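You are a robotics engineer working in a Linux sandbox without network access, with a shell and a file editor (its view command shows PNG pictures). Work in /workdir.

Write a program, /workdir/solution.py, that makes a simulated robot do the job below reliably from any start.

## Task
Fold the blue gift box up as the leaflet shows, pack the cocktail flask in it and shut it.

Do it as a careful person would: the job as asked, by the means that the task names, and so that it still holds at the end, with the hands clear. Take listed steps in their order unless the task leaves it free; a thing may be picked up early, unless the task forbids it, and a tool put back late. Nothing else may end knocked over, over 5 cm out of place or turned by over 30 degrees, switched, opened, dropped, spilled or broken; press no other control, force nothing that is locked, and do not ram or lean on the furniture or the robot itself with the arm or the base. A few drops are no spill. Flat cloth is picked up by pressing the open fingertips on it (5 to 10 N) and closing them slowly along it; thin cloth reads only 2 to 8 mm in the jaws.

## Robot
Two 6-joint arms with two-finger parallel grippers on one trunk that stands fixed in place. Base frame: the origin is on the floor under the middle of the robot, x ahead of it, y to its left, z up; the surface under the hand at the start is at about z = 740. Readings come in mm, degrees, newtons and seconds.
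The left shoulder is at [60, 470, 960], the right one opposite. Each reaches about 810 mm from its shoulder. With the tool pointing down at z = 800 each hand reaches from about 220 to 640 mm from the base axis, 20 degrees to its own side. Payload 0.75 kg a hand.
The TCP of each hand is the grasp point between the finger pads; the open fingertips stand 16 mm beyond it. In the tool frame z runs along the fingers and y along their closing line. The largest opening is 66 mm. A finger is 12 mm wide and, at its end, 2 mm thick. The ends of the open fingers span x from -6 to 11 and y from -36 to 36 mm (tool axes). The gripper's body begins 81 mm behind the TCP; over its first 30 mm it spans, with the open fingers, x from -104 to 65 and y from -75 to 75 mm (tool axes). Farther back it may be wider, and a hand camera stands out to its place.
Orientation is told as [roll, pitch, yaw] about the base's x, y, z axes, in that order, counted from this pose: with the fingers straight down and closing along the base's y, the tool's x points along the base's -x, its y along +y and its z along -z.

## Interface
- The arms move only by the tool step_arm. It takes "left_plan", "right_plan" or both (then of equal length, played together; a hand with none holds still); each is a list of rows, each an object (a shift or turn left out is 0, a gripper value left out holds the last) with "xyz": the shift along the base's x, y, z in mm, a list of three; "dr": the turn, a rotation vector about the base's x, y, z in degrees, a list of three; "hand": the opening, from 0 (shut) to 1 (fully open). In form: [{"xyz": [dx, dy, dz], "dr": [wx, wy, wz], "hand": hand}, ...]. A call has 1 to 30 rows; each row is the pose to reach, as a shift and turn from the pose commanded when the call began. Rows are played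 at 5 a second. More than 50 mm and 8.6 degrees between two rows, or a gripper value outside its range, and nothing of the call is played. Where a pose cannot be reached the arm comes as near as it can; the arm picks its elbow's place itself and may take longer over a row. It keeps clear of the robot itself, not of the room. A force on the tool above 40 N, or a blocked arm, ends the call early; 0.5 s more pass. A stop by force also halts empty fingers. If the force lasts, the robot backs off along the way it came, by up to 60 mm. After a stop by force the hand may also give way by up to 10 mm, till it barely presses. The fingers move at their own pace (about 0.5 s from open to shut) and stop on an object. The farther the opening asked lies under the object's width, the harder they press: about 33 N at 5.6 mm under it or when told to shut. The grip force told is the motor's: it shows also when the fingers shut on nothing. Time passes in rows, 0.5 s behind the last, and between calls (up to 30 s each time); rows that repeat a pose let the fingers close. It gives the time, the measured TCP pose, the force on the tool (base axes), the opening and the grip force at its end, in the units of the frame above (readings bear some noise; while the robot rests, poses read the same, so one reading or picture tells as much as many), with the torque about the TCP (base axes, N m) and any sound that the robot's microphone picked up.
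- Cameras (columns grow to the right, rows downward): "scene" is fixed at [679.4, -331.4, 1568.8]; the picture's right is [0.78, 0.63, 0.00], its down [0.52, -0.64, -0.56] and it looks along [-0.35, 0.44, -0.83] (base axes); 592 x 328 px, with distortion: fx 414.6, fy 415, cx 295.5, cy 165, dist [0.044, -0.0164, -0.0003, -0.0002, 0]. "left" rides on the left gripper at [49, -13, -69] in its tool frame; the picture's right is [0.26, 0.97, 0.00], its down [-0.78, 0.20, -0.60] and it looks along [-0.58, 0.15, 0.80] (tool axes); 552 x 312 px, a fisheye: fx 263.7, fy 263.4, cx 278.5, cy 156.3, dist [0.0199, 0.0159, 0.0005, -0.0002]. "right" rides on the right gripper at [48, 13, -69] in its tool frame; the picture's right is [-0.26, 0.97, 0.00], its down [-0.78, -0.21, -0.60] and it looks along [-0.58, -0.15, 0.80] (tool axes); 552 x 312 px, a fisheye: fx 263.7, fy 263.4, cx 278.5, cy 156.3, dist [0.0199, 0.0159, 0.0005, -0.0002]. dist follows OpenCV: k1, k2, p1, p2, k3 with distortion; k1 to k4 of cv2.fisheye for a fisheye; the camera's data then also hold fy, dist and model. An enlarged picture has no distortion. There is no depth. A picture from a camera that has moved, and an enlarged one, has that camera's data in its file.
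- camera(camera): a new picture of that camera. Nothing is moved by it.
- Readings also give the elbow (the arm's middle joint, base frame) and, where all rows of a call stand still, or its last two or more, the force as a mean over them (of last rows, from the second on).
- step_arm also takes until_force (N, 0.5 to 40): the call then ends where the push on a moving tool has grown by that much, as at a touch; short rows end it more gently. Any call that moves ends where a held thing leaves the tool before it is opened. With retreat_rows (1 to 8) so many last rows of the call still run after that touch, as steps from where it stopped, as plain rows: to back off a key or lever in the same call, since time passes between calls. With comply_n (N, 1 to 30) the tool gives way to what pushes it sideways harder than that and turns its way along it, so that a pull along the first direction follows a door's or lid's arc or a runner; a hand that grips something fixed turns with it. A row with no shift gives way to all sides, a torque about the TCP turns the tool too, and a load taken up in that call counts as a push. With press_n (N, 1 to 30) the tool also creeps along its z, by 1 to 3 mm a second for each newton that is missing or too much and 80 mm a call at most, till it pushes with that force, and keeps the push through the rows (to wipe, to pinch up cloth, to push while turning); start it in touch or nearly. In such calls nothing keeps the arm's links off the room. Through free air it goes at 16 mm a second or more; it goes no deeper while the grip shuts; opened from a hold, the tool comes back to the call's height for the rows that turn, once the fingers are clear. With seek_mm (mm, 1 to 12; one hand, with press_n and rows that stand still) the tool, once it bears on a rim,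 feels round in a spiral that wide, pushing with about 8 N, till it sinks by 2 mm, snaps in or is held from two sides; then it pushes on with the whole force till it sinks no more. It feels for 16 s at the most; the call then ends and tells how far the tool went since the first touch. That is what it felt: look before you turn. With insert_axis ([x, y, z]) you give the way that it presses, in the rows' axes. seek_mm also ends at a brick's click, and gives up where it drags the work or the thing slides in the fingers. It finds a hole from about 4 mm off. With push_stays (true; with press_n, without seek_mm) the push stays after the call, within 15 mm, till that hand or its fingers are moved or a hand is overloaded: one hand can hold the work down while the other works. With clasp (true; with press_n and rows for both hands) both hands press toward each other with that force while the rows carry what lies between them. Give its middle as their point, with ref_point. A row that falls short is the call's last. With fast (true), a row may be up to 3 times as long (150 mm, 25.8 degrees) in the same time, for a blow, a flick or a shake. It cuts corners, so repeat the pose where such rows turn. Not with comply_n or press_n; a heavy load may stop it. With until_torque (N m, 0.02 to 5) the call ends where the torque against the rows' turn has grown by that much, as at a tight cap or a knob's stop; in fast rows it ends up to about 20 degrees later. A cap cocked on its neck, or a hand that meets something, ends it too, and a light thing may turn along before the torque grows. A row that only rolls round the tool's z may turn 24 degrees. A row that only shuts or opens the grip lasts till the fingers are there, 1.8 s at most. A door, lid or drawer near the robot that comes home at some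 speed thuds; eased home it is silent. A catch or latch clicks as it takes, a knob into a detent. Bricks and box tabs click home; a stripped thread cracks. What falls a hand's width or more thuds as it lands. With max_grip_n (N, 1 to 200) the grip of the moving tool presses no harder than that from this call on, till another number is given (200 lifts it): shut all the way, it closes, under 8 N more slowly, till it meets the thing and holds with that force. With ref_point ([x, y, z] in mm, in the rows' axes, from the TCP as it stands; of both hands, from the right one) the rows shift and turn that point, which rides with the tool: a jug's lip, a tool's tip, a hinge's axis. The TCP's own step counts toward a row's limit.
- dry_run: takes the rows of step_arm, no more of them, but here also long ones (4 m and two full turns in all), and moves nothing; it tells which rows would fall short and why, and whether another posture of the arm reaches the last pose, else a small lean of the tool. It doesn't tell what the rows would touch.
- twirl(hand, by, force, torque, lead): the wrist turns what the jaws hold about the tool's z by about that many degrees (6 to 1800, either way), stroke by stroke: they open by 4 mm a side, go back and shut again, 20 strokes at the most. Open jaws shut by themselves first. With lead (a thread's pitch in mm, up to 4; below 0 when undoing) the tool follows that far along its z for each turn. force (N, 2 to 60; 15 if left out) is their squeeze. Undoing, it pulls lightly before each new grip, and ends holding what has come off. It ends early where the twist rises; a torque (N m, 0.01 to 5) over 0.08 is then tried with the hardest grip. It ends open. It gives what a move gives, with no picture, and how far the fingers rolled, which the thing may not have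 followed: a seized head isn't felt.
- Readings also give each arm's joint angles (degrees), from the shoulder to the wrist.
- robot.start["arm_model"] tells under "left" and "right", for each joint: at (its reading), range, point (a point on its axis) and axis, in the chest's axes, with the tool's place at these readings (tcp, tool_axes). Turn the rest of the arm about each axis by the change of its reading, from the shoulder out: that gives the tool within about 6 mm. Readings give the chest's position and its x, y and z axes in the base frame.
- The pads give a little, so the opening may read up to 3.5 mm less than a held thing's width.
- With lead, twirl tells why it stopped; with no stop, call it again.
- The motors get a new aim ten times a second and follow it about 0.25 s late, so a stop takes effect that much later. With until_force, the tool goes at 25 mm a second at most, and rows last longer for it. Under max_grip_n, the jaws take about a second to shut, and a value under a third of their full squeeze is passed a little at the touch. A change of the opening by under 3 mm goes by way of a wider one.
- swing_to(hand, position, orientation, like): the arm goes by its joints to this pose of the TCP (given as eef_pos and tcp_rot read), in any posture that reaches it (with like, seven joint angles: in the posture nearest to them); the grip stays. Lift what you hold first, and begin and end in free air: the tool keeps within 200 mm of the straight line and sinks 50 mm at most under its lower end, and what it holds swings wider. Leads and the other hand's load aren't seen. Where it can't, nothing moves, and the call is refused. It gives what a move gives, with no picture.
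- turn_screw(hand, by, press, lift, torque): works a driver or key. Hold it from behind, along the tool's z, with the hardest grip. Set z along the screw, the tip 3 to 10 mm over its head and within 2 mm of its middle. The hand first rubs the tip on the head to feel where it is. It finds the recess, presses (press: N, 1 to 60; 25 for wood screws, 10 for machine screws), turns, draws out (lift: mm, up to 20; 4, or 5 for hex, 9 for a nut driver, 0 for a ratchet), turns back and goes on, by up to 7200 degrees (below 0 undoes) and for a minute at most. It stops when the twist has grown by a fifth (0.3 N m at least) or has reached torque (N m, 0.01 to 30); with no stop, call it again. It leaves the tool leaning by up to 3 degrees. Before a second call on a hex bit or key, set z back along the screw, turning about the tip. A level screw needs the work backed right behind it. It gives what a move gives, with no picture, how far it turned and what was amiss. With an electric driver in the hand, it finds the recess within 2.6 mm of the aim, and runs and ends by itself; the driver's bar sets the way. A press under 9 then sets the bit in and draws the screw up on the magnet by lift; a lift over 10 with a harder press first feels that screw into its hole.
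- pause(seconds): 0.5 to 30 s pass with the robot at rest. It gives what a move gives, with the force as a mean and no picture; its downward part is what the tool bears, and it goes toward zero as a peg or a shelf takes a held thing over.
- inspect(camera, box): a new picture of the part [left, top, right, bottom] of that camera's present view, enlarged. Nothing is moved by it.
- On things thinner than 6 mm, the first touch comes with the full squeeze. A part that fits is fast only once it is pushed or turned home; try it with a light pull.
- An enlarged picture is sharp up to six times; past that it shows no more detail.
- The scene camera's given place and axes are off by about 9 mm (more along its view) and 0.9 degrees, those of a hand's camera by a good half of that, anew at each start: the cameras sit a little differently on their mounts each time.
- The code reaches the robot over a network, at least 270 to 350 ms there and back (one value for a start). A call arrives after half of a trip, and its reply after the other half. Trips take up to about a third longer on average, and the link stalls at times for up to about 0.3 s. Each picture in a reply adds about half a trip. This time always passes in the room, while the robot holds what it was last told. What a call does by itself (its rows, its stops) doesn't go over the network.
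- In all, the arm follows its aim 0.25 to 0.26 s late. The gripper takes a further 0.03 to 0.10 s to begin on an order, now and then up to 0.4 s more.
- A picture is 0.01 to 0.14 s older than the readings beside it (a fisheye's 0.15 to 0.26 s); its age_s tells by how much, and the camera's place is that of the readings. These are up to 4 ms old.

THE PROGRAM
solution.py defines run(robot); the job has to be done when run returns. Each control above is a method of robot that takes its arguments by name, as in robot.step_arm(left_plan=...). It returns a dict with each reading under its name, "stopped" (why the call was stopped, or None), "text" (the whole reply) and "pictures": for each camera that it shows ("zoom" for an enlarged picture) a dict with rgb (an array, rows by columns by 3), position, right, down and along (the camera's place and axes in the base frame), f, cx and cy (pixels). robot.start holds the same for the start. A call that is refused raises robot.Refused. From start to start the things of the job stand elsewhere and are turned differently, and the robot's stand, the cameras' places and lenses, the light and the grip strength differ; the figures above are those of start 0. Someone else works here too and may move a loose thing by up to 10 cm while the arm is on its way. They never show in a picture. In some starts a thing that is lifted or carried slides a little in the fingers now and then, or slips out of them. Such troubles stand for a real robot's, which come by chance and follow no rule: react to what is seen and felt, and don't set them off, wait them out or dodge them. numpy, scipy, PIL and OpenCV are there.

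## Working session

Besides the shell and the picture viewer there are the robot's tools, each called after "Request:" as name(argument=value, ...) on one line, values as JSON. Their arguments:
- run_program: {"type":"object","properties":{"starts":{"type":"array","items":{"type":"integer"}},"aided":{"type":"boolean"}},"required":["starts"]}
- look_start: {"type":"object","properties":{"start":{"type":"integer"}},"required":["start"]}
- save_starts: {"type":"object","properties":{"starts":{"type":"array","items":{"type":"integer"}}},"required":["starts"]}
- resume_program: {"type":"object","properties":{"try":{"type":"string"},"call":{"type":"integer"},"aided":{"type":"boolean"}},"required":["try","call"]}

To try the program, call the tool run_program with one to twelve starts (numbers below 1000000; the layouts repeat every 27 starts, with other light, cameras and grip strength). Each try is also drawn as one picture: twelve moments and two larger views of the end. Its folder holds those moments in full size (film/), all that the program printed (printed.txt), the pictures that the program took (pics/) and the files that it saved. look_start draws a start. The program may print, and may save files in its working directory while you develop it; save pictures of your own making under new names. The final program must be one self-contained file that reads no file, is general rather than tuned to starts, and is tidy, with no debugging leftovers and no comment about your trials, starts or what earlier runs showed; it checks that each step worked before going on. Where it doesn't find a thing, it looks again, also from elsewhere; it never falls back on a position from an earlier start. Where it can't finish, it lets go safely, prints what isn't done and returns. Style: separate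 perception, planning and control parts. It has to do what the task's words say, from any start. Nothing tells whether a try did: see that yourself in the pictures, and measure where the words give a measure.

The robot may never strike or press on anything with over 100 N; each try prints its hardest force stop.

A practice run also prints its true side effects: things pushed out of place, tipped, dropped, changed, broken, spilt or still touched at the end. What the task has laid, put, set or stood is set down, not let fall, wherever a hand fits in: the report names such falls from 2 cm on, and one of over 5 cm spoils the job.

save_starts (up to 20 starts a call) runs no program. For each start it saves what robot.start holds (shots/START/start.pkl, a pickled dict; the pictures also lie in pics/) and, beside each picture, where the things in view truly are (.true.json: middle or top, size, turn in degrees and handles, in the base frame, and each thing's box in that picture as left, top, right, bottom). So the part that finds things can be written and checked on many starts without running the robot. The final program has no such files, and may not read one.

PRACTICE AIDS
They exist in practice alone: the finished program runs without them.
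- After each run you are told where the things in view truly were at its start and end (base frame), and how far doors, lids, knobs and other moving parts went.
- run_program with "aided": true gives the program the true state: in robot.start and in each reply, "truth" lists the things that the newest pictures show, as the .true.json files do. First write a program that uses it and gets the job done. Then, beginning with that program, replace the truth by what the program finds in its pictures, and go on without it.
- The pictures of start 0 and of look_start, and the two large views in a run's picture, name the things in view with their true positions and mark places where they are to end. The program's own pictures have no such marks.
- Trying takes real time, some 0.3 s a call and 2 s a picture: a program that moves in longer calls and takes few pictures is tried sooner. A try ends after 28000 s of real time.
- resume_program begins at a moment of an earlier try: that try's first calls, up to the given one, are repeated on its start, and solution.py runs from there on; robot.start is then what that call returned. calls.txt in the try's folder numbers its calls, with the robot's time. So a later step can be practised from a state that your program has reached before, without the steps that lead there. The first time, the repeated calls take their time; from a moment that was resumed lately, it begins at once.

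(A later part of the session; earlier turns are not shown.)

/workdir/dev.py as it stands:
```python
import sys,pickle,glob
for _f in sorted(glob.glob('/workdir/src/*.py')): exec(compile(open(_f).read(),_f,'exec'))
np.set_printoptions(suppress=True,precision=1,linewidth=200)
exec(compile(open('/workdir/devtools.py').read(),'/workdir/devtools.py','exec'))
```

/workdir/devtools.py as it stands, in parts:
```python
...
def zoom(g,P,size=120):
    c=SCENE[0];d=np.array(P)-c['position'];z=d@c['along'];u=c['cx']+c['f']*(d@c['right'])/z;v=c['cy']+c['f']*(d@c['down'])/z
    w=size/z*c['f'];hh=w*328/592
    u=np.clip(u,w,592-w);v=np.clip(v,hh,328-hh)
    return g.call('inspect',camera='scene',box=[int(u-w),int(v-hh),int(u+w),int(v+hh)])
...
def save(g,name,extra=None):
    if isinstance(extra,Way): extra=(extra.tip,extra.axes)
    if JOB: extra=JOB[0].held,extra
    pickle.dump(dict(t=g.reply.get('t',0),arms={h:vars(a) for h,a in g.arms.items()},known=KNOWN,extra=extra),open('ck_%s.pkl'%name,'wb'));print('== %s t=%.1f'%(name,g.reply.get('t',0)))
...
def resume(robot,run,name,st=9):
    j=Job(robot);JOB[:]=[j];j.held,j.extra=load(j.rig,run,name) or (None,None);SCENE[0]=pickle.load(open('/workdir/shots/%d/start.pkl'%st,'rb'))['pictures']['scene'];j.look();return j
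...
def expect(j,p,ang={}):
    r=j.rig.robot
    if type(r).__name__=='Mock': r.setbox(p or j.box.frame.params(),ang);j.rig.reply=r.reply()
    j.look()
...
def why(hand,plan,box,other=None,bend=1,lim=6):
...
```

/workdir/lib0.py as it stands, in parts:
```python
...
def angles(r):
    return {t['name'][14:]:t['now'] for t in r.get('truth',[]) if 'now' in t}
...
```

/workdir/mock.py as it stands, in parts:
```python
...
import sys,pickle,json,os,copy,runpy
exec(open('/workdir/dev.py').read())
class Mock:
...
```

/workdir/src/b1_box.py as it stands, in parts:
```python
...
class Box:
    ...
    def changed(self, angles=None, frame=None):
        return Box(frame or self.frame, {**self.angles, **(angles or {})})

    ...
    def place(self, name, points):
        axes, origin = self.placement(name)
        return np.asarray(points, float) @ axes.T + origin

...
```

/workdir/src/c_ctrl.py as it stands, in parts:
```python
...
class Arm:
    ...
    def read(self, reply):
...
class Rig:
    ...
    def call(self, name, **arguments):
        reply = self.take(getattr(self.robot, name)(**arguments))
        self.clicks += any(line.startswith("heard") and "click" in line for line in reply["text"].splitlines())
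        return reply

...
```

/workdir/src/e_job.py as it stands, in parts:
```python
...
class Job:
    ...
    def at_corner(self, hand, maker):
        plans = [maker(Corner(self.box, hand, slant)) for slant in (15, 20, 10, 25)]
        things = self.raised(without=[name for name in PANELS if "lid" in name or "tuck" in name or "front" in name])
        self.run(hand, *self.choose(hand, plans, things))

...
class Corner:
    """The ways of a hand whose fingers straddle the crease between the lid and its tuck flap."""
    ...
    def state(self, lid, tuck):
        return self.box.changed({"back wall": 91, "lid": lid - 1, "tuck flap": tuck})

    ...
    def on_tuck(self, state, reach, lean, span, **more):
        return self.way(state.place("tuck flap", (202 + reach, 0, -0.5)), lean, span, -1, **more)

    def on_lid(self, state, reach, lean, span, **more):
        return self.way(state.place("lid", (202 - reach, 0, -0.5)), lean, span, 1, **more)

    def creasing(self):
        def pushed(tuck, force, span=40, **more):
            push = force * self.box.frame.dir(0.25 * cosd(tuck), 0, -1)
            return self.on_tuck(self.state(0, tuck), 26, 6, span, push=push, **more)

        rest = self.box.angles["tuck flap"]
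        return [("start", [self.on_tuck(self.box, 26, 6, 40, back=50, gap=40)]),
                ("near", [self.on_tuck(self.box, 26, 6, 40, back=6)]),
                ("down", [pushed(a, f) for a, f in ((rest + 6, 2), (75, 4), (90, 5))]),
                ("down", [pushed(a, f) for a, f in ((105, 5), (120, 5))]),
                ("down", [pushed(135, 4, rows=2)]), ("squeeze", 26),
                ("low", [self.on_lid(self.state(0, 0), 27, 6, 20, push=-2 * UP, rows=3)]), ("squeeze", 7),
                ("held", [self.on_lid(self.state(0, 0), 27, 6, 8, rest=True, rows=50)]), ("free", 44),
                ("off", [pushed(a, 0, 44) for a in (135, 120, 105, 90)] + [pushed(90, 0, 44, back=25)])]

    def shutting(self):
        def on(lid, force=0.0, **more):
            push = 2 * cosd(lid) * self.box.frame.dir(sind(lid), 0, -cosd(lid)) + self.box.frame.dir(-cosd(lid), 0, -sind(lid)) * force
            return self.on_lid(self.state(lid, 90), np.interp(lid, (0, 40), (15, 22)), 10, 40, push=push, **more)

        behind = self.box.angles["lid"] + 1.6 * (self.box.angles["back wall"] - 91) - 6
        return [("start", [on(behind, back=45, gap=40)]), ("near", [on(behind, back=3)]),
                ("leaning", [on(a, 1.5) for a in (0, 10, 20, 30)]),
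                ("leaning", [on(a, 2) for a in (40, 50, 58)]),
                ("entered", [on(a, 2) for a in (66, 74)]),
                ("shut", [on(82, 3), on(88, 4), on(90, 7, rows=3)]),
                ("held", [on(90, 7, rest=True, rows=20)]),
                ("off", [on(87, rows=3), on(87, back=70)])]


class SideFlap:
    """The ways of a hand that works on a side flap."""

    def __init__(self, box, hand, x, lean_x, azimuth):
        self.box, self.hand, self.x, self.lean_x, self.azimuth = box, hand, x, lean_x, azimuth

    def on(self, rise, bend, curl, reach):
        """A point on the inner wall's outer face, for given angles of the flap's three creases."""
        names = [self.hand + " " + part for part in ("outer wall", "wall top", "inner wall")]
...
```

Request:
resume_program(try="069_start9", call=277, aided=true)

```text
start 9: the program ran to its end; ended at 672 s after 11 calls; force stops 0; side effects: w box lid is still touched; w box flap is still touched; picture: runs/070_start9/film.png
truly, at the start (base frame, mm): blue gift box middle [314.0, 98.0, 741.0], turned -86.0 degrees; cocktail flask middle [482.0, -138.0, 752.0], turned -127.0 degrees; blue gift box inside top [318.0, 98.0, 743.0], turned -86.0 degrees; blue gift box right inner wall middle [324.0, -73.0, 741.0], turned to 0.0 degrees (shut 90.0, open 0.0); blue gift box right wall top middle [322.0, -45.0, 741.0], turned to -0.0 degrees (shut 90.0, open 0.0); blue gift box right outer wall middle [321.0, -16.0, 741.0], turned to -0.0 degrees (shut 90.0, open 0.0); blue gift box left outer wall middle [307.0, 212.0, 741.0], turned to -0.0 degrees (shut 90.0, open 0.0); blue gift box right back ear middle [396.0, -5.0, 741.0], turned to 0.0 degrees (shut 90.0, open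 0.0); blue gift box back wall middle [391.0, 102.0, 741.0], turned to -0.0 degrees (shut 90.0, open 0.0); blue gift box left back ear middle [382.0, 209.0, 741.0], turned to 0.0 degrees (shut 90.0, open 0.0); blue gift box left wall top middle [305.0, 240.0, 741.0], turned to -0.0 degrees (shut 90.0, open 0.0); blue gift box front wall middle [237.0, 93.0, 741.0], turned to 0.0 degrees (shut 90.0, open 0.0); blue gift box left front ear middle [231.0, 200.0, 741.0], turned to -0.0 degrees (shut 90.0, open 0.0); blue gift box right front ear middle [245.0, -14.0, 741.0], turned to -0.0 degrees (shut 90.0, open 0.0); blue gift box left inner wall middle [303.0, 268.0, 741.0], turned to 0.0 degrees (shut 90.0, open 0.0); blue gift box lid middle [466.0, 107.0, 741.0], turned to -0.0 degrees (shut 90.0, open 0.0)
truly, at the end (base frame, mm): blue gift box middle [327.0, 59.0, 776.0], turned -85.0 degrees; cocktail flask middle [338.0, 59.0, 788.0], turned -85.0 degrees; blue gift box inside top [331.0, 60.0, 777.0], turned -85.0 degrees; blue gift box lid middle [390.0, 67.0, 871.0], turned to -4.8 degrees (shut 90.0, open 0.0); blue gift box tuck flap middle [376.0, 66.0, 915.0], turned to 111.4 degrees (shut 90.0, open 0.0); blue gift box left lid wing middle [365.0, 142.0, 874.0], turned to 88.8 degrees (shut 90.0, open 0.0); blue gift box right lid wing middle [380.0, -13.0, 876.0], turned to 86.7 degrees (shut 90.0, open 0.0); blue gift box back wall middle [380.0, 65.0, 797.0], turned to 91.1 degrees (shut 90.0, open 0.0); blue gift box left wall top middle [324.0, 145.0, 826.0], turned to 82.0 degrees (shut 90.0, open 0.0); blue gift box left back ear middle [350.0, 147.0, 796.0], turned to 89.4 degrees (shut 90.0, open 0.0); blue gift box left inner wall middle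 [322.0, 141.0, 802.0], turned to 97.2 degrees (shut 90.0, open 0.0); blue gift box right wall top middle [340.0, -24.0, 828.0], turned to 85.3 degrees (shut 90.0, open 0.0); blue gift box left outer wall middle [321.0, 148.0, 800.0], turned to 89.5 degrees (shut 90.0, open 0.0); blue gift box front wall middle [275.0, 55.0, 806.0], turned to 83.1 degrees (shut 90.0, open 0.0); blue gift box right inner wall middle [337.0, -21.0, 804.0], turned to 93.9 degrees (shut 90.0, open 0.0); blue gift box right back ear middle [366.0, -22.0, 798.0], turned to 89.4 degrees (shut 90.0, open 0.0)
truly, parts that move: blue gift box right inner wall turns from 90 (shut) to 0 (open) degrees: 0 at the start, 0 to 93.9 on the way, 93.9 at the end; blue gift box right wall top turns from 90 (shut) to 0 (open) degrees: -0 at the start, -0 to 85.3 on the way, 85.3 at the end; blue gift box right outer wall turns from 90 (shut) to 0 (open) degrees: -0 at the start, -0 to 89.4 on the way, 89.4 at the end; blue gift box left outer wall turns from 90 (shut) to 0 (open) degrees: -0 at the start, -0 to 89.5 on the way, 89.5 at the end; blue gift box right back ear turns from 90 (shut) to 0 (open) degrees: 0 at the start, 0 to 89.4 on the way, 89.4 at the end; blue gift box back wall turns from 90 (shut) to 0 (open) degrees: -0 at the start, -0 to 91.5 on the way, 91.1 at the end; blue gift box left back ear turns from 90 (shut) to 0 (open) degrees: 0 at the start, 0 to 89.4 on the way, 89.4 at the end; blue gift box left wall top turns from 90 (shut) to 0 (open) degrees: -0 at the start, -0 to 82 on the way, 82 at the end
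rooms [8. 8. 8. 8.]  bw=88 fw=83 lbe=89 lfe=89 liw=97 llw=89 low=90 lwt=82 rbe=89 rfe=89 riw=94 rlw=87 row=89 rwt=85 tf=104 box 407 54 741 h5 t0 
near [ 50.4   0.9 140.3] e[-0.8 -0.1 -2.2] 0.4 F[ 1. -0.  4.] g40.0 tf=114 
leaning [ 22.1   1.2 124.5] e[ 1.2  1.4 -2.5] 0.4 F[ 10. -11.   0.] g40.3 bw=91 l=8 tf=119 box 380 51 741 h7 t0 
leaning [28.1  2.1 98.8] e[ 1.   1.5 -1.3] 0.3 F[ 6. -8.  0.] g40.0 bw=92 l=5 tf=134 box 347 47 741 h8 t0 
entered [31.9  3.6 78.5] e[ 2.8  2.6 -2.2] 0.4 F[2. 0. 6.] g40.0 l=2 tf=136 box 336 46 742 h7 t0 
shut [36.7  2.5 70.2] e[10.3  1.3 10.7] 1.4 F[ 1.  3. 26.] g39.8 tf=138 l=0 box 334 46 742 h7 t1 
held [36.6  2.5 70.2] e[ 9.1  0.7 10.8] 1.3 F[ 0.  3. 19.] g39.8 box 334 45 741 h7 t0 
off [ 39.8   3.8 124.6] e[-1.2 -0.  -5.5] 0.7 F[ 1. -3. -8.] g40.3 bw=91 l=-5 tf=112 box 326 60 773 h5 t6 
end  tf=111 box 327 59 776 h5 t6
```

```bash
cd /workdir
python - <<'E'
s=open('src/e_job.py').read()
a=s.index('''                ("held", [self.on_lid(self.state(0, 0), 27, 6, 8, rest=True, rows=50)])''');b=s.index('class SideFlap:')
s=s[:a].rstrip().rstrip(',')+''']

    def shutting(self):
        def clamped(lid, **more):
            return self.on_lid(self.state(lid, 0), 27, 4 - lid, 6, push=-4 * UP, **more)

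        def on(lid, lean, force, **more):
            return self.on_lid(self.state(lid, 0), 26, lean, 40, push=-force * UP, **more)

        return [("leaning", [clamped(a) for a in np.linspace(0, 54, 7)]), ("held", [clamped(54, rows=30)]),
                ("free", 40),
                ("turned", [on(a, lean, 2.5) for a, lean in ((44, -42), (48, -30), (52, -15), (56, 0))]),
                ("entered", [on(a, 6, 2.5) for a in (62, 68, 74)]),
                ("shut", [on(82, 10, 3), on(88, 10, 4), on(90, 10, 7, rows=3)]),
                ("held", [on(90, 10, 7, rest=True, rows=20)]),
                ("off", [on(87, 10, 0, rows=3), on(87, 10, 0, back=70)])]

    def plan(self):
        return self.creasing() + self.shutting()


'''+s[b:]
open('src/e_job.py','w').write(s)
E
cat > solution.py <<'E'
exec(open('/workdir/dev.py').read())
def locked(h): return {h+' outer wall':90,h+' wall top':85,h+' inner wall':95,h+' front ear':90,h+' back ear':90,'back wall':87,'front wall':87}
def run(robot):
    j=resume(robot,'068','tuck');g=j.rig;P=(410,55,5)
    expect(j,P,{**locked(L),**locked(R),'tuck flap':55})
    if type(robot).__name__=='Mock': why(L,Corner(j.box,L,15).plan(),j.box.changed({'lid':90,'tuck flap':90}),lim=8)
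    j.at_corner(L,Corner.plan);g.call('pause',seconds=10);j.note('end');zoom(g,j.box.frame(0,0,40),150)
E
python mock.py 9 | cut -c1-100|grep -vE "\{\}"
```

```text
shut {'l': 3, 'tf': 3}
shut {'l': 1, 'tf': 1}
held {'l': 1, 'tf': 1}
off {'l': 4, 'tf': 4}
rooms [8. 8. 4. 6.]  bw=87 fw=87 lbe=90 lfe=90 liw=95 llw=89 low=90 lwt=85 rbe=90 rfe=90 riw=95 rlw=
near [ 60.8   1.6 174.4] e[ 0.   0.  -0.1] 0.0 F[0. 0. 0.] g40.0 
down [ 43.2   2.3 145.5] e[-1.4  2.3 -7.8] 1.0 F[0. 0. 0.] g40.0 
down [ 44.    1.8 130.9] e[-3.2  1.8 -9.2] 1.3 F[0. 0. 0.] g40.0 
down [ 47.5   1.1 126.9] e[-3.3  1.1 -7.5] 1.1 F[0. 0. 0.] g40.0 
squeeze [ 47.5   1.1 126.9] e[-3.3  1.1 -7.5] 1.1 F[0. 0. 0.] g26.0 
low [ 42.3   1.4 123.8] e[-0.5  1.4 -3.7] 0.5 F[0. 0. 0.] g26.0 
squeeze [ 42.3   1.4 123.8] e[-0.5  1.4 -3.7] 0.5 F[0. 0. 0.] g7.0 
leaning [-12.2   3.1  87.5] e[-2.4  3.1 -7.9] 1.2 F[0. 0. 0.] g7.0 
held [-12.2   3.1  87.5] e[-2.4  3.1 -7.9] 1.2 F[0. 0. 0.] g7.0 
free [-12.2   3.1  87.5] e[-2.4  3.1 -7.9] 1.2 F[0. 0. 0.] g40.0 
turned [-30.2   1.8  92.7] e[-1.   1.8 -4. ] 0.6 F[0. 0. 0.] g40.0 
entered [-39.9   1.9  74.4] e[-0.8  1.9 -3.8] 0.5 F[0. 0. 0.] g40.0 
shut [-44.6   5.2  49.3] e[ -2.4   5.2 -10.2] 1.4 F[0. 0. 0.] g40.0 
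held [-44.6   5.3  49.3] e[ -2.3   5.3 -10.2] 1.4 F[0. 0. 0.] g40.0 
off [-30.4  18.2 129.8] e[-0.1  0.1 -0.1] 0.0 F[0. 0. 0.] g40.0 
end  
MOCK done: 20 calls 51 s
```

```bash
cd /workdir; python - <<'E'
s=open('src/e_job.py').read()
s=s.replace('''push=-2 * UP, rows=3)]), ("squeeze", 7)]''','''push=-2 * UP, rows=3)]), ("squeeze", 16),
                ("low", [self.on_lid(self.state(0, 0), 27, 5, 11, push=-2 * UP, rows=2)]), ("squeeze", 2)]''')
open('src/e_job.py','w').write(s)
E
grep -n '"squeeze"' src/e_job.py; python mock.py 9 | tail -1
```

```text
514:                ("down", [pushed(135, 4, rows=2)]), ("squeeze", 26),
515:                ("low", [self.on_lid(self.state(0, 0), 27, 6, 20, push=-2 * UP, rows=3)]), ("squeeze", 16),
516:                ("low", [self.on_lid(self.state(0, 0), 27, 5, 11, push=-2 * UP, rows=2)]), ("squeeze", 2)]
MOCK done: 22 calls 54 s
```

Request:
resume_program(try="068_start9", call=265, aided=true)

```text
start 9: the program ran to its end; ended at 675 s after 21 calls; force stops 0; side effects: w box lid is still touched; w box flap is still touched; w flask does not stay where it was left; w box does not stay where it was left; picture: runs/071_start9/film.png
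truly, at the start (base frame, mm): blue gift box middle [314.0, 98.0, 741.0], turned -86.0 degrees; cocktail flask middle [482.0, -138.0, 752.0], turned -127.0 degrees; blue gift box inside top [318.0, 98.0, 743.0], turned -86.0 degrees; blue gift box right inner wall middle [324.0, -73.0, 741.0], turned to 0.0 degrees (shut 90.0, open 0.0); blue gift box right wall top middle [322.0, -45.0, 741.0], turned to -0.0 degrees (shut 90.0, open 0.0); blue gift box right outer wall middle [321.0, -16.0, 741.0], turned to -0.0 degrees (shut 90.0, open 0.0); blue gift box left outer wall middle [307.0, 212.0, 741.0], turned to -0.0 degrees (shut 90.0, open 0.0); blue gift box right back ear middle [396.0, -5.0, 741.0], turned to 0.0 degrees (shut 90.0, open 0.0); blue gift box back wall middle [391.0, 102.0, 741.0], turned to -0.0 degrees (shut 90.0, open 0.0); blue gift box left back ear middle [382.0, 209.0, 741.0], turned to 0.0 degrees (shut 90.0, open 0.0); blue gift box left wall top middle [305.0, 240.0, 741.0], turned to -0.0 degrees (shut 90.0, open 0.0); blue gift box front wall middle [237.0, 93.0, 741.0], turned to 0.0 degrees (shut 90.0, open 0.0); blue gift box left front ear middle [231.0, 200.0, 741.0], turned to -0.0 degrees (shut 90.0, open 0.0); blue gift box right front ear middle [245.0, -14.0, 741.0], turned to -0.0 degrees (shut 90.0, open 0.0); blue gift box left inner wall middle [303.0, 268.0, 741.0], turned to 0.0 degrees (shut 90.0, open 0.0); blue gift box lid middle [466.0, 107.0, 741.0], turned to -0.0 degrees (shut 90.0, open 0.0)
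truly, at the end (base frame, mm): blue gift box middle [304.0, 68.0, 768.0], turned -86.0 degrees; cocktail flask middle [332.0, 69.0, 767.0], turned -86.0 degrees; blue gift box tuck flap middle [383.0, 73.0, 876.0], turned to 117.6 degrees (shut 90.0, open 0.0); blue gift box lid middle [390.0, 74.0, 832.0], turned to 13.6 degrees (shut 90.0, open 0.0); blue gift box left lid wing middle [368.0, 150.0, 839.0], turned to 88.7 degrees (shut 90.0, open 0.0); blue gift box right lid wing middle [378.0, -5.0, 839.0], turned to 86.7 degrees (shut 90.0, open 0.0); blue gift box left wall top middle [325.0, 155.0, 812.0], turned to 81.9 degrees (shut 90.0, open 0.0); blue gift box back wall middle [362.0, 72.0, 763.0], turned to 90.0 degrees (shut 90.0, open 0.0); blue gift box right wall top middle [337.0, -15.0, 812.0], turned to 85.2 degrees (shut 90.0, open 0.0); blue gift box front wall middle [271.0, 66.0, 818.0], turned to 83.1 degrees (shut 90.0, open 0.0); blue gift box left inner wall middle [313.0, 151.0, 791.0], turned to 97.2 degrees (shut 90.0, open 0.0); blue gift box left outer wall middle [312.0, 158.0, 790.0], turned to 89.5 degrees (shut 90.0, open 0.0); blue gift box left back ear middle [336.0, 156.0, 773.0], turned to 89.4 degrees (shut 90.0, open 0.0); blue gift box right inner wall middle [324.0, -12.0, 791.0], turned to 93.9 degrees (shut 90.0, open 0.0); blue gift box left front ear middle [285.0, 153.0, 808.0], turned to 89.4 degrees (shut 90.0, open 0.0); blue gift box right back ear middle [347.0, -14.0, 773.0], turned to 89.4 degrees (shut 90.0, open 0.0)
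truly, parts that move: blue gift box right inner wall turns from 90 (shut) to 0 (open) degrees: 0 at the start, 0 to 93.9 on the way, 93.9 at the end; blue gift box right wall top turns from 90 (shut) to 0 (open) degrees: -0 at the start, -0 to 85.3 on the way, 85.2 at the end; blue gift box right outer wall turns from 90 (shut) to 0 (open) degrees: -0 at the start, -0 to 89.4 on the way, 89.4 at the end; blue gift box left outer wall turns from 90 (shut) to 0 (open) degrees: -0 at the start, -0 to 89.5 on the way, 89.5 at the end; blue gift box right back ear turns from 90 (shut) to 0 (open) degrees: 0 at the start, 0 to 89.4 on the way, 89.4 at the end; blue gift box back wall turns from 90 (shut) to 0 (open) degrees: -0 at the start, -0 to 91.5 on the way, 90 at the end; blue gift box left back ear turns from 90 (shut) to 0 (open) degrees: 0 at the start, 0 to 89.4 on the way, 89.4 at the end; blue gift box left wall top turns from 90 (shut) to 0 (open) degrees: -0 at the start, -0 to 82 on the way, 81.9 at the end
rooms [  8.   8. -99.   6.]  bw=88 fw=83 lbe=89 lfe=89 liw=97 llw=89 low=90 lwt=82 rbe=89 rfe=89 riw=94 rlw=87 row=89 rwt=85 tf=54 box 413 55 741 h4 t0 
near [ 57.8  -0.5 178.5] e[-1.  -2.1  3.9] 0.4 F[-0. -1.  3.] g39.8 
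down [ 42.8   0.5 149.4] e[-2.1  0.4 -3.9] 0.4 F[ 11. -12.   3.] g40.0 l=5 tf=94 
down [ 44.2   0.5 138.1] e[-3.2  0.4 -2. ] 0.5 F[-0. -0.  8.] g40.3 l=6 tf=118 
down [ 48.8  -0.1 131.7] e[-2.  -0.1 -2.6] 0.5 F[-11.  11.   4.] g40.3 tf=128 l=0 box 413 55 742 h4 t0 
squeeze [ 48.4  -0.5 131.8] e[-1.  -0.6 -2.6] 0.4 F[-3.  2.  4.] g26.6 tf=134 box 413 55 742 h4 t1 
low [ 42.3  -0.2 127.5] e[ 0.  -0.4  0. ] 0.5 F[ 12. -12.   1.] g25.2 l=3 tf=138 box 413 55 741 h4 t0 
squeeze [ 44.9   0.  126. ] e[0. 0. 0.] 0.0 F[-0. -0.  2.] g19.0 tf=149 box 411 55 741 h4 t0 stopped in row 2 (left hand): the held thing left the tool; the commanded pose is now the measured one
low [ 54.3   0.1 124.8] e[ 0.8  0.7 -2.1] 0.3 F[-8.  6.  2.] g12.9 l=-2 tf=160 box 407 55 741 h4 t0 
squeeze [ 55.8   0.2 124. ] e[ 1.9  1.1 -2.9] 0.4 F[-6.  6.  3.] g6.4 tf=172 l=0 box 406 55 741 h4 t0 
leaning [-6.7  1.2 88.4] e[-3.6  2.4 -6.9] 1.4 F[ 1. -0.  7.] g7.0 bw=92 l=55 rfe=90 rlw=88 
held [-7.3  1.1 87.8] e[-4.3  2.2 -7.5] 1.4 F[-0.  0.  5.] g7.0 l=56 
free [-7.5  2.  86.3] e[-4.4  3.2 -9.1] 1.3 F[ 0. -1.  3.] g40.3 l=43 rlw=87 tf=118 
turned [22.5  1.6 91.8] e[ 0.9  2.9 -4.9] 0.7 F[-1.  1.  4.] g38.6 l=14 tf=136 box 362 52 741 h5 t0 
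entered [20.8  1.8 75.6] e[ 4.4  2.6 -2.7] 0.3 F[1. 0. 4.] g43.1 l=28 tf=148 box 357 51 742 h6 t0 
shut [31.4  2.  60.6] e[8.8 2.9 1.1] 0.9 F[ 1.  3. 15.] g41.4 l=19 tf=156 box 348 50 741 h6 t0 
held [31.1  2.1 60.5] e[8.4 3.1 1.1] 0.9 F[1. 1. 7.] g41.4 l=18 
again [28.3  1.3 74.2] e[0. 0. 0.] 0.0 F[-1.  3.  7.] g40.6 l=16 tf=149 box 348 52 742 h5 t0 stopped in row 6 (left hand): the held thing left the tool; the commanded pose is now the measured one
off [ 28.5  -2.9 115.1] e[ -2.1   3.4 -14.8] 1.7 F[ 1. -1. -0.] g44.0 bw=90 l=15 tf=121 box 338 72 753 h5 t13 
end  l=14 tf=118 box 304 68 768 h4 t32
```

```bash
cd /workdir
python - <<'E'
s=open('src/e_job.py').read()
s=s.replace('''        def on(lid, lean, force, **more):
            return self.on_lid(self.state(lid, 0), 26, lean, 40, push=-force * UP, **more)
''','''        def on(lid, lean, force, span=56, **more):
            return self.on_lid(self.state(lid, 0), 26, lean, span, push=-force * UP, **more)
''')
s=s.replace('''("free", 40),
                ("turned", [on(a, lean, 2.5) for a, lean in ((44, -42), (48, -30), (52, -15), (56, 0))]),''','''("free", 31), ("follow", [on(56, -48, 2, 31, rows=3)]), ("free", 56),
                ("turned", [on(46, -36, 2)]), ("turned", [on(50, -22, 2)]), ("turned", [on(56, -5, 2)]),''')
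s=s.replace("27, 4 - lid, 6, push=-4 * UP","27, 4 - lid, 6, push=-3 * UP")
open('src/e_job.py','w').write(s)
E
python mock.py 9 | tail -1; grep -n "" runs/071_start9/calls.txt | tail -14
```

```text
MOCK done: 26 calls 58 s
273:273 625.0 s step_arm
274:274 627.1 s step_arm
275:275 633.3 s step_arm
276:276 636.8 s step_arm
277:277 643.8 s step_arm
278:278 645.5 s step_arm
279:279 649.0 s step_arm
280:280 651.5 s step_arm
281:281 653.9 s step_arm
282:282 658.8 s step_arm
283:283 660.8 s step_arm
284:284 663.2 s step_arm
285:285 674.1 s pause
286:286 674.5 s inspect
```

Request:
resume_program(try="068_start9", call=265, aided=true)

```text
start 9: the program ran to its end; ended at 672 s after 24 calls; force stops 0; side effects: none; picture: runs/072_start9/film.png
truly, at the start (base frame, mm): blue gift box middle [314.0, 98.0, 741.0], turned -86.0 degrees; cocktail flask middle [482.0, -138.0, 752.0], turned -127.0 degrees; blue gift box inside top [318.0, 98.0, 743.0], turned -86.0 degrees; blue gift box right inner wall middle [324.0, -73.0, 741.0], turned to 0.0 degrees (shut 90.0, open 0.0); blue gift box right wall top middle [322.0, -45.0, 741.0], turned to -0.0 degrees (shut 90.0, open 0.0); blue gift box right outer wall middle [321.0, -16.0, 741.0], turned to -0.0 degrees (shut 90.0, open 0.0); blue gift box left outer wall middle [307.0, 212.0, 741.0], turned to -0.0 degrees (shut 90.0, open 0.0); blue gift box right back ear middle [396.0, -5.0, 741.0], turned to 0.0 degrees (shut 90.0, open 0.0); blue gift box back wall middle [391.0, 102.0, 741.0], turned to -0.0 degrees (shut 90.0, open 0.0); blue gift box left back ear middle [382.0, 209.0, 741.0], turned to 0.0 degrees (shut 90.0, open 0.0); blue gift box left wall top middle [305.0, 240.0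, 741.0], turned to -0.0 degrees (shut 90.0, open 0.0); blue gift box front wall middle [237.0, 93.0, 741.0], turned to 0.0 degrees (shut 90.0, open 0.0); blue gift box left front ear middle [231.0, 200.0, 741.0], turned to -0.0 degrees (shut 90.0, open 0.0); blue gift box right front ear middle [245.0, -14.0, 741.0], turned to -0.0 degrees (shut 90.0, open 0.0); blue gift box left inner wall middle [303.0, 268.0, 741.0], turned to 0.0 degrees (shut 90.0, open 0.0); blue gift box lid middle [466.0, 107.0, 741.0], turned to -0.0 degrees (shut 90.0, open 0.0)
truly, at the end (base frame, mm): blue gift box middle [404.0, 56.0, 741.0], turned -86.0 degrees; cocktail flask middle [412.0, 54.0, 754.0], turned -86.0 degrees; blue gift box inside top [408.0, 56.0, 743.0], turned -86.0 degrees; blue gift box tuck flap middle [363.0, 52.0, 826.0], turned to 103.1 degrees (shut 90.0, open 0.0); blue gift box lid middle [412.0, 56.0, 820.0], turned to 55.8 degrees (shut 90.0, open 0.0); blue gift box left lid wing middle [396.0, 133.0, 805.0], turned to 88.9 degrees (shut 90.0, open 0.0); blue gift box left wall top middle [398.0, 141.0, 793.0], turned to 82.0 degrees (shut 90.0, open 0.0); blue gift box front wall middle [350.0, 51.0, 767.0], turned to 83.0 degrees (shut 90.0, open 0.0); blue gift box right lid wing middle [408.0, -22.0, 805.0], turned to 87.6 degrees (shut 90.0, open 0.0); blue gift box left front ear middle [365.0, 138.0, 768.0], turned to 89.4 degrees (shut 90.0, open 0.0); blue gift box left inner wall middle [398.0, 137.0, 769.0], turned to 97.1 degrees (shut 90.0, open 0.0); blue gift box left outer wall middle [397.0, 144.0, 767.0], turned to 89.5 degrees (shut 90.0, open 0.0); blue gift box back wall middle [455.0, 59.0, 767.0], turned to 91.5 degrees (shut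 90.0, open 0.0); blue gift box right wall top middle [411.0, -29.0, 793.0], turned to 85.3 degrees (shut 90.0, open 0.0); blue gift box left back ear middle [426.0, 143.0, 765.0], turned to 89.4 degrees (shut 90.0, open 0.0); blue gift box right inner wall middle [410.0, -26.0, 768.0], turned to 93.9 degrees (shut 90.0, open 0.0)
truly, parts that move: blue gift box right inner wall turns from 90 (shut) to 0 (open) degrees: 0 at the start, 0 to 93.9 on the way, 93.9 at the end; blue gift box right wall top turns from 90 (shut) to 0 (open) degrees: -0 at the start, -0 to 85.3 on the way, 85.3 at the end; blue gift box right outer wall turns from 90 (shut) to 0 (open) degrees: -0 at the start, -0 to 89.4 on the way, 89.4 at the end; blue gift box left outer wall turns from 90 (shut) to 0 (open) degrees: -0 at the start, -0 to 89.5 on the way, 89.5 at the end; blue gift box right back ear turns from 90 (shut) to 0 (open) degrees: 0 at the start, 0 to 89.4 on the way, 89.4 at the end; blue gift box back wall turns from 90 (shut) to 0 (open) degrees: -0 at the start, -0 to 91.5 on the way, 91.5 at the end; blue gift box left back ear turns from 90 (shut) to 0 (open) degrees: 0 at the start, 0 to 89.4 on the way, 89.4 at the end; blue gift box left wall top turns from 90 (shut) to 0 (open) degrees: -0 at the start, -0 to 82 on the way, 82 at the end
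rooms [  8.   8. -99.   7.]  bw=88 fw=83 lbe=89 lfe=89 liw=97 llw=89 low=90 lwt=82 rbe=89 rfe=89 riw=94 rlw=87 row=89 rwt=85 tf=54 box 413 55 741 h4 t0 
near [ 57.8  -0.5 177.7] e[-1.  -2.1  3.1] 0.3 F[ 0. -1.  3.] g39.8 
down [ 42.9   1.3 149.7] e[-2.   1.1 -3.6] 0.5 F[ 11. -12.   3.] g40.0 l=5 tf=93 
down [ 43.9   1.1 138.2] e[-3.4  1.  -1.8] 0.7 F[-1.  1.  8.] g40.3 l=6 tf=117 
down [ 49.5   0.7 132.6] e[-1.6  0.5 -1.8] 0.5 F[-10.  10.   4.] g40.3 tf=128 l=0 box 413 55 742 h4 t0 
squeeze [ 47.8   0.3 132.4] e[0. 0. 0.] 0.0 F[-4.  4. -0.] g29.7 tf=130 box 413 54 743 h4 t2 stopped in row 2 (left hand): the held thing left the tool; the commanded pose is now the measured one
low [ 42.2   0.3 126. ] e[-0.3  0.2 -1.4] 0.2 F[ 4. -5.  1.] g26.0 l=3 tf=138 box 413 55 741 h4 t0 
squeeze [ 47.2   0.5 125.5] e[0. 0. 0.] 0.0 F[0. 0. 1.] g19.3 tf=149 box 409 55 741 h5 t0 stopped in row 2 (left hand): the held thing left the tool; the commanded pose is now the measured one
low [ 54.4  -0.3 124.4] e[ 2.   0.3 -2.5] 0.4 F[-2.  1.  3.] g15.1 l=-2 tf=158 box 407 55 742 h4 t1 
squeeze [ 55.5  -0.1 123.5] e[ 2.3  0.4 -3.4] 0.4 F[-4.  3.  3.] g5.9 tf=172 l=0 box 407 55 741 h4 t0 
leaning [-6.8  1.1 91.8] e[-3.   1.9 -3.6] 0.8 F[-1. -1.  7.] g5.6 bw=92 l=53 rfe=90 rlw=88 
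held [-7.6  1.2 90.7] e[-3.5  1.9 -4.7] 0.8 F[-0. -1.  7.] g5.6 l=54 
free [-8.5  2.1 88.4] e[-4.2  2.8 -7. ] 1.0 F[0. 0. 5.] g31.1 l=46 rlw=87 tf=139 
follow [-15.2   1.8  80.2] e[-0.2  2.7 -4.5] 0.6 F[0. 0. 5.] g31.4 l=55 rlw=88 tf=134 
free [-16.3   2.1  78.9] e[-1.2  2.9 -5.8] 0.8 F[ 1. -0.  3.] g56.6 l=46 rlw=87 tf=104 
turned [-17.1   2.4  85. ] e[ 1.1  3.3 -4.7] 0.8 F[ 2. -1. -4.] g56.6 l=42 
turned [-23.1   1.9  87.5] e[ 1.7  2.8 -4.7] 0.5 F[-2.  4.  0.] g56.6 l=46 
turned [-25.    2.4  91.3] e[ 5.   3.3 -3. ] 0.6 F[-3.  8.  4.] g56.6 l=50 box 406 55 741 h4 t0 
entered [-36.3   1.6  75.3] e[ 3.1  2.5 -3.7] 0.3 F[ 2. -1.  6.] g56.6 l=72 rlw=88 tf=103 box 405 55 741 h4 t0 
shut [-40.3   2.9  56. ] e[ 1.4  4.2 -4.8] 0.7 F[ 1. -0. 10.] g56.3 l=92 rlw=89 box 404 55 741 h4 t0 
held [-40.4   2.8  56.2] e[ 1.2  4.1 -4.6] 0.8 F[-0.  0.  5.] g56.3 
off [-29.5  18.4 127.4] e[ 0.1  2.  -3.9] 0.4 F[ 3. -1. -4.] g56.3 l=56 rlw=88 box 404 56 741 h4 t0 
end
```

```bash
cd /workdir
ls tmp | head -80; ls runs | head -12; grep -i -c click runs/072_start9/texts.txt; tail -3 runs/072_start9/texts.txt | cut -c1-600
```

```text
a.png
b.png
b.txt
cal.py
d1.py
d2.py
d3.py
d4.py
d5.py
d7.py
design.py
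dp.py
e_job_flatten.py
eargrip.py
eargrip2.py
eargrip3.py
exp25.py
explib.py
f.txt
g.png
geo.py
grid.py
id.py
id2.py
id3.py
kp.py
m0.png
m1.png
m2.png
maps.py
mont.py
pnp.pkl
pnp.py
rect.png
rect.py
sil.py
stiff.py
stiff2.py
t.py
tab.py
w1.py
w2.py
003_start1
004_start18
004_start23
005_start23
006_start15
007_start25
008_start21
008_start25
008_start9
009_start25
010_start25
011_start25
0
['t: 652.6', "left joints allow a turn about the tool's z of: [130.0, -220.0]"]
['t: 657.5', "left joints allow a turn about the tool's z of: [130.0, -220.0]"]
['t: 660.1', "left joints allow a turn about the tool's z of: [130.0, -220.0]"]
```

```bash
cd /workdir; ls runs/00[3-7]*/pics | head -60; ls runs/072_start9/pics
```

```text
runs/003_start1/pics:
000_left.json
000_left.png
000_right.json
000_right.png
000_scene.json
000_scene.png
001_zoom.json
001_zoom.png
002_zoom.json
002_zoom.png
003_zoom.json
003_zoom.png
004_zoom.json
004_zoom.png
005_zoom.json
005_zoom.png
006_zoom.json
006_zoom.png

runs/004_start18/pics:
000_left.json
000_left.png
000_right.json
000_right.png
000_scene.json
000_scene.png
002_zoom.json
002_zoom.png
003_zoom.json
003_zoom.png
004_zoom.json
004_zoom.png
005_zoom.json
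005_zoom.png

runs/004_start23/pics:
000_left.json
000_left.png
000_right.json
000_right.png
000_scene.json
000_scene.png
001_zoom.json
001_zoom.png
002_zoom.json
002_zoom.png
003_zoom.json
003_zoom.png
004_zoom.json
004_zoom.png
005_zoom.json
005_zoom.png
006_zoom.json
006_zoom.png
007_zoom.json
007_zoom.png
008_zoom.json
008_zoom.png
009_zoom.json
345_zoom.json
345_zoom.png
```

```bash
cd /workdir; python -c "
from PIL import Image
import glob
fs=sorted(glob.glob('runs/003*/pics/*zoom.png'))+sorted(glob.glob('runs/004*/pics/*zoom.png'))
W=Image.new('RGB',(1500,1120))
for i,f in enumerate(fs[:20]): W.paste(Image.open(f).convert('RGB').resize((375,210)),(i%4*375,i//4*220));print(i,f)
W.save('tmp/a.png')"
```

```text
0 runs/003_start1/pics/001_zoom.png
1 runs/003_start1/pics/002_zoom.png
2 runs/003_start1/pics/003_zoom.png
3 runs/003_start1/pics/004_zoom.png
4 runs/003_start1/pics/005_zoom.png
5 runs/003_start1/pics/006_zoom.png
6 runs/004_start18/pics/002_zoom.png
7 runs/004_start18/pics/003_zoom.png
8 runs/004_start18/pics/004_zoom.png
9 runs/004_start18/pics/005_zoom.png
10 runs/004_start23/pics/001_zoom.png
11 runs/004_start23/pics/002_zoom.png
12 runs/004_start23/pics/003_zoom.png
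13 runs/004_start23/pics/004_zoom.png
14 runs/004_start23/pics/005_zoom.png
15 runs/004_start23/pics/006_zoom.png
16 runs/004_start23/pics/007_zoom.png
17 runs/004_start23/pics/008_zoom.png
18 runs/004_start23/pics/009_zoom.png
19 runs/004_start23/pics/010_zoom.png
```

View /workdir/tmp/a.png

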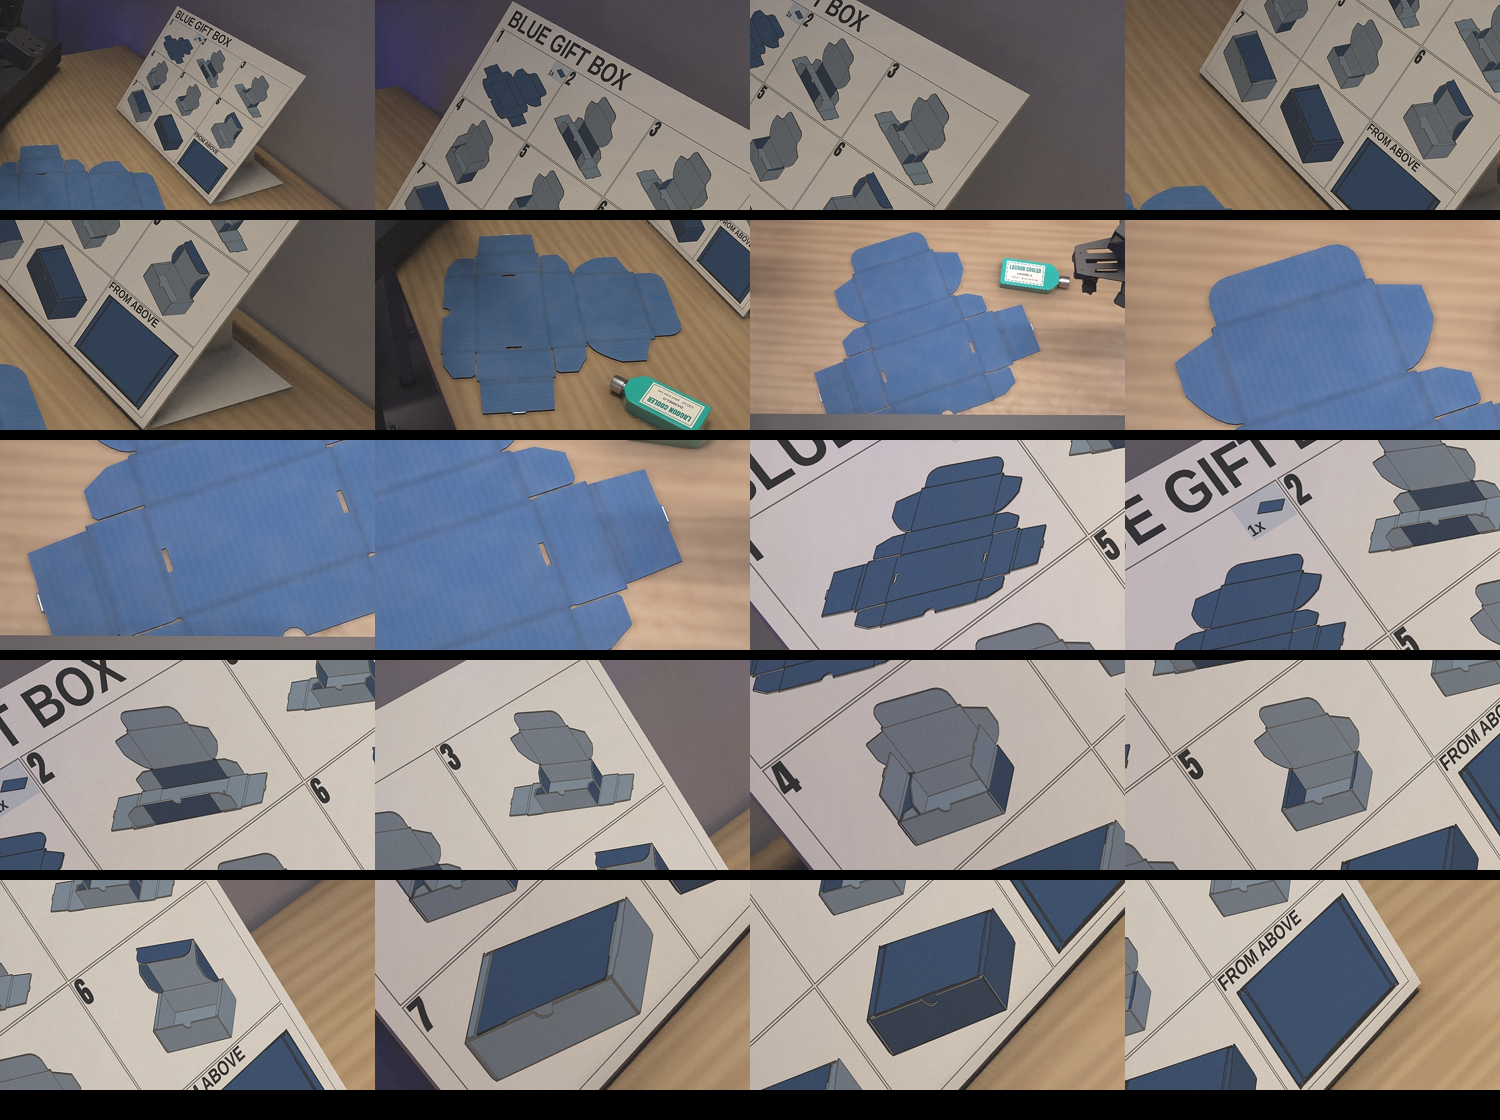

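```bash
cd /workdir
cp src/e_job.py tmp/e_job_overfold.py
python - <<'E'
s=open('src/e_job.py').read()
a=s.index('    def creasing(');b=s.index('class SideFlap:')
s=s[:a]+'''    def plan(self, tuck=104.0, reach=37.0):
        ends = [self.state(0, tuck).place(name, (202 + d, 0, -0.5)) for name, d in (("lid", 2 - reach), ("tuck flap", reach))]
        chord = self.box.frame.axes.T @ (ends[0] - ends[1])
        span, slope = np.linalg.norm(chord), np.degrees(np.arctan2(-chord[2], chord[0]))

        def pushed(lid, angle, force):
            return self.on_tuck(self.state(lid, angle), reach, slope - 22, span, push=-force * UP)

        def gripped(lid):
            return self.on_tuck(self.state(lid, tuck), reach, slope - lid, span, push=-2 * UP)

        def pressed(lid, lean, force, **more):
            return self.on_lid(self.state(lid, 0), reach - 2, lean, span, push=-force * UP, **more)

        rest = self.box.angles["tuck flap"]
        return [("start", [self.on_tuck(self.box, reach, slope - 22, span, back=45, gap=span)]),
                ("near", [self.on_tuck(self.box, reach, slope - 22, span, back=6)]),
                ("down", [pushed(1, rest + 6, 1), pushed(6, 75, 2), pushed(12, 88, 3)]),
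                ("down", [pushed(18, 98, 3.5), pushed(22, tuck, 3.5)]),
                ("leaning", [gripped(a) for a in (30, 38)]),
                ("leaning", [gripped(a) for a in (46, 54)]),
                ("entering", [gripped(a) for a in (59, 63)]),
                ("entered", [gripped(a) for a in (67, 71)]),
                ("loose", [pressed(74, -18, 4), pressed(78, -2, 5)]),
                ("shut", [pressed(84, 8, 6), pressed(90, 10, 9, rows=3)]),
                ("held", [pressed(90, 10, 9, rest=True, rows=28)]),
                ("off", [pressed(87, 10, 0, rows=3), pressed(87, 10, 0, back=70)])]


'''+s[b:]
open('src/e_job.py','w').write(s)
E
python mock.py 9 | cut -c1-100|grep -vE "\{\}"
```

```text
start unreachable
entered {'l': 7}
entered {'l': 2, 'tf': 6}
loose {'l': 7}
shut {'l': 7, 'tf': 8}
shut {'l': 1, 'tf': 3}
held {'l': 1, 'tf': 3}
off {'l': 4, 'tf': 6}
rooms [-99.   8. -99.   5.]  bw=87 fw=87 lbe=90 lfe=90 liw=95 llw=89 low=90 lwt=85 rbe=90 rfe=90 riw
near [ 56.3   2.1 177.6] e[ 0.   0.  -0.1] 0.0 F[0. 0. 0.] g47.5 
down [ 16.5   2.4 135.9] e[-0.2  2.4 -5.5] 0.8 F[0. 0. 0.] g47.5 
down [  5.4   2.9 114.6] e[-0.4  2.9 -6. ] 0.9 F[0. 0. 0.] g47.5 
leaning [-12.2   1.6 102.2] e[-1.   1.6 -3.4] 0.5 F[0. 0. 0.] g47.5 
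leaning [-24.7   1.8  83. ] e[-1.2  1.8 -3.6] 0.6 F[0. 0. 0.] g47.5 
entering [-28.8   1.8  71.1] e[-0.9  1.8 -3.4] 0.5 F[0. 0. 0.] g47.5 
entered [-31.2   1.6  60.1] e[-1.   1.6 -3.3] 0.5 F[0. 0. 0.] g47.5 
loose [-38.3   4.2  61.1] e[-2.5  4.2 -7.9] 1.2 F[0. 0. 0.] g47.5 
shut [-39.8   7.9  46.7] e[ -3.    7.9 -13.9] 2.1 F[0. 0. 0.] g47.5 
held [-39.8   7.9  46.7] e[ -3.    7.9 -13.9] 2.1 F[0. 0. 0.] g47.5 
off [-25.3  24.  128.6] e[-0.1  0.1 -0.1] 0.0 F[0. 0. 0.] g47.5 
end  
MOCK done: 16 calls 39 s
```

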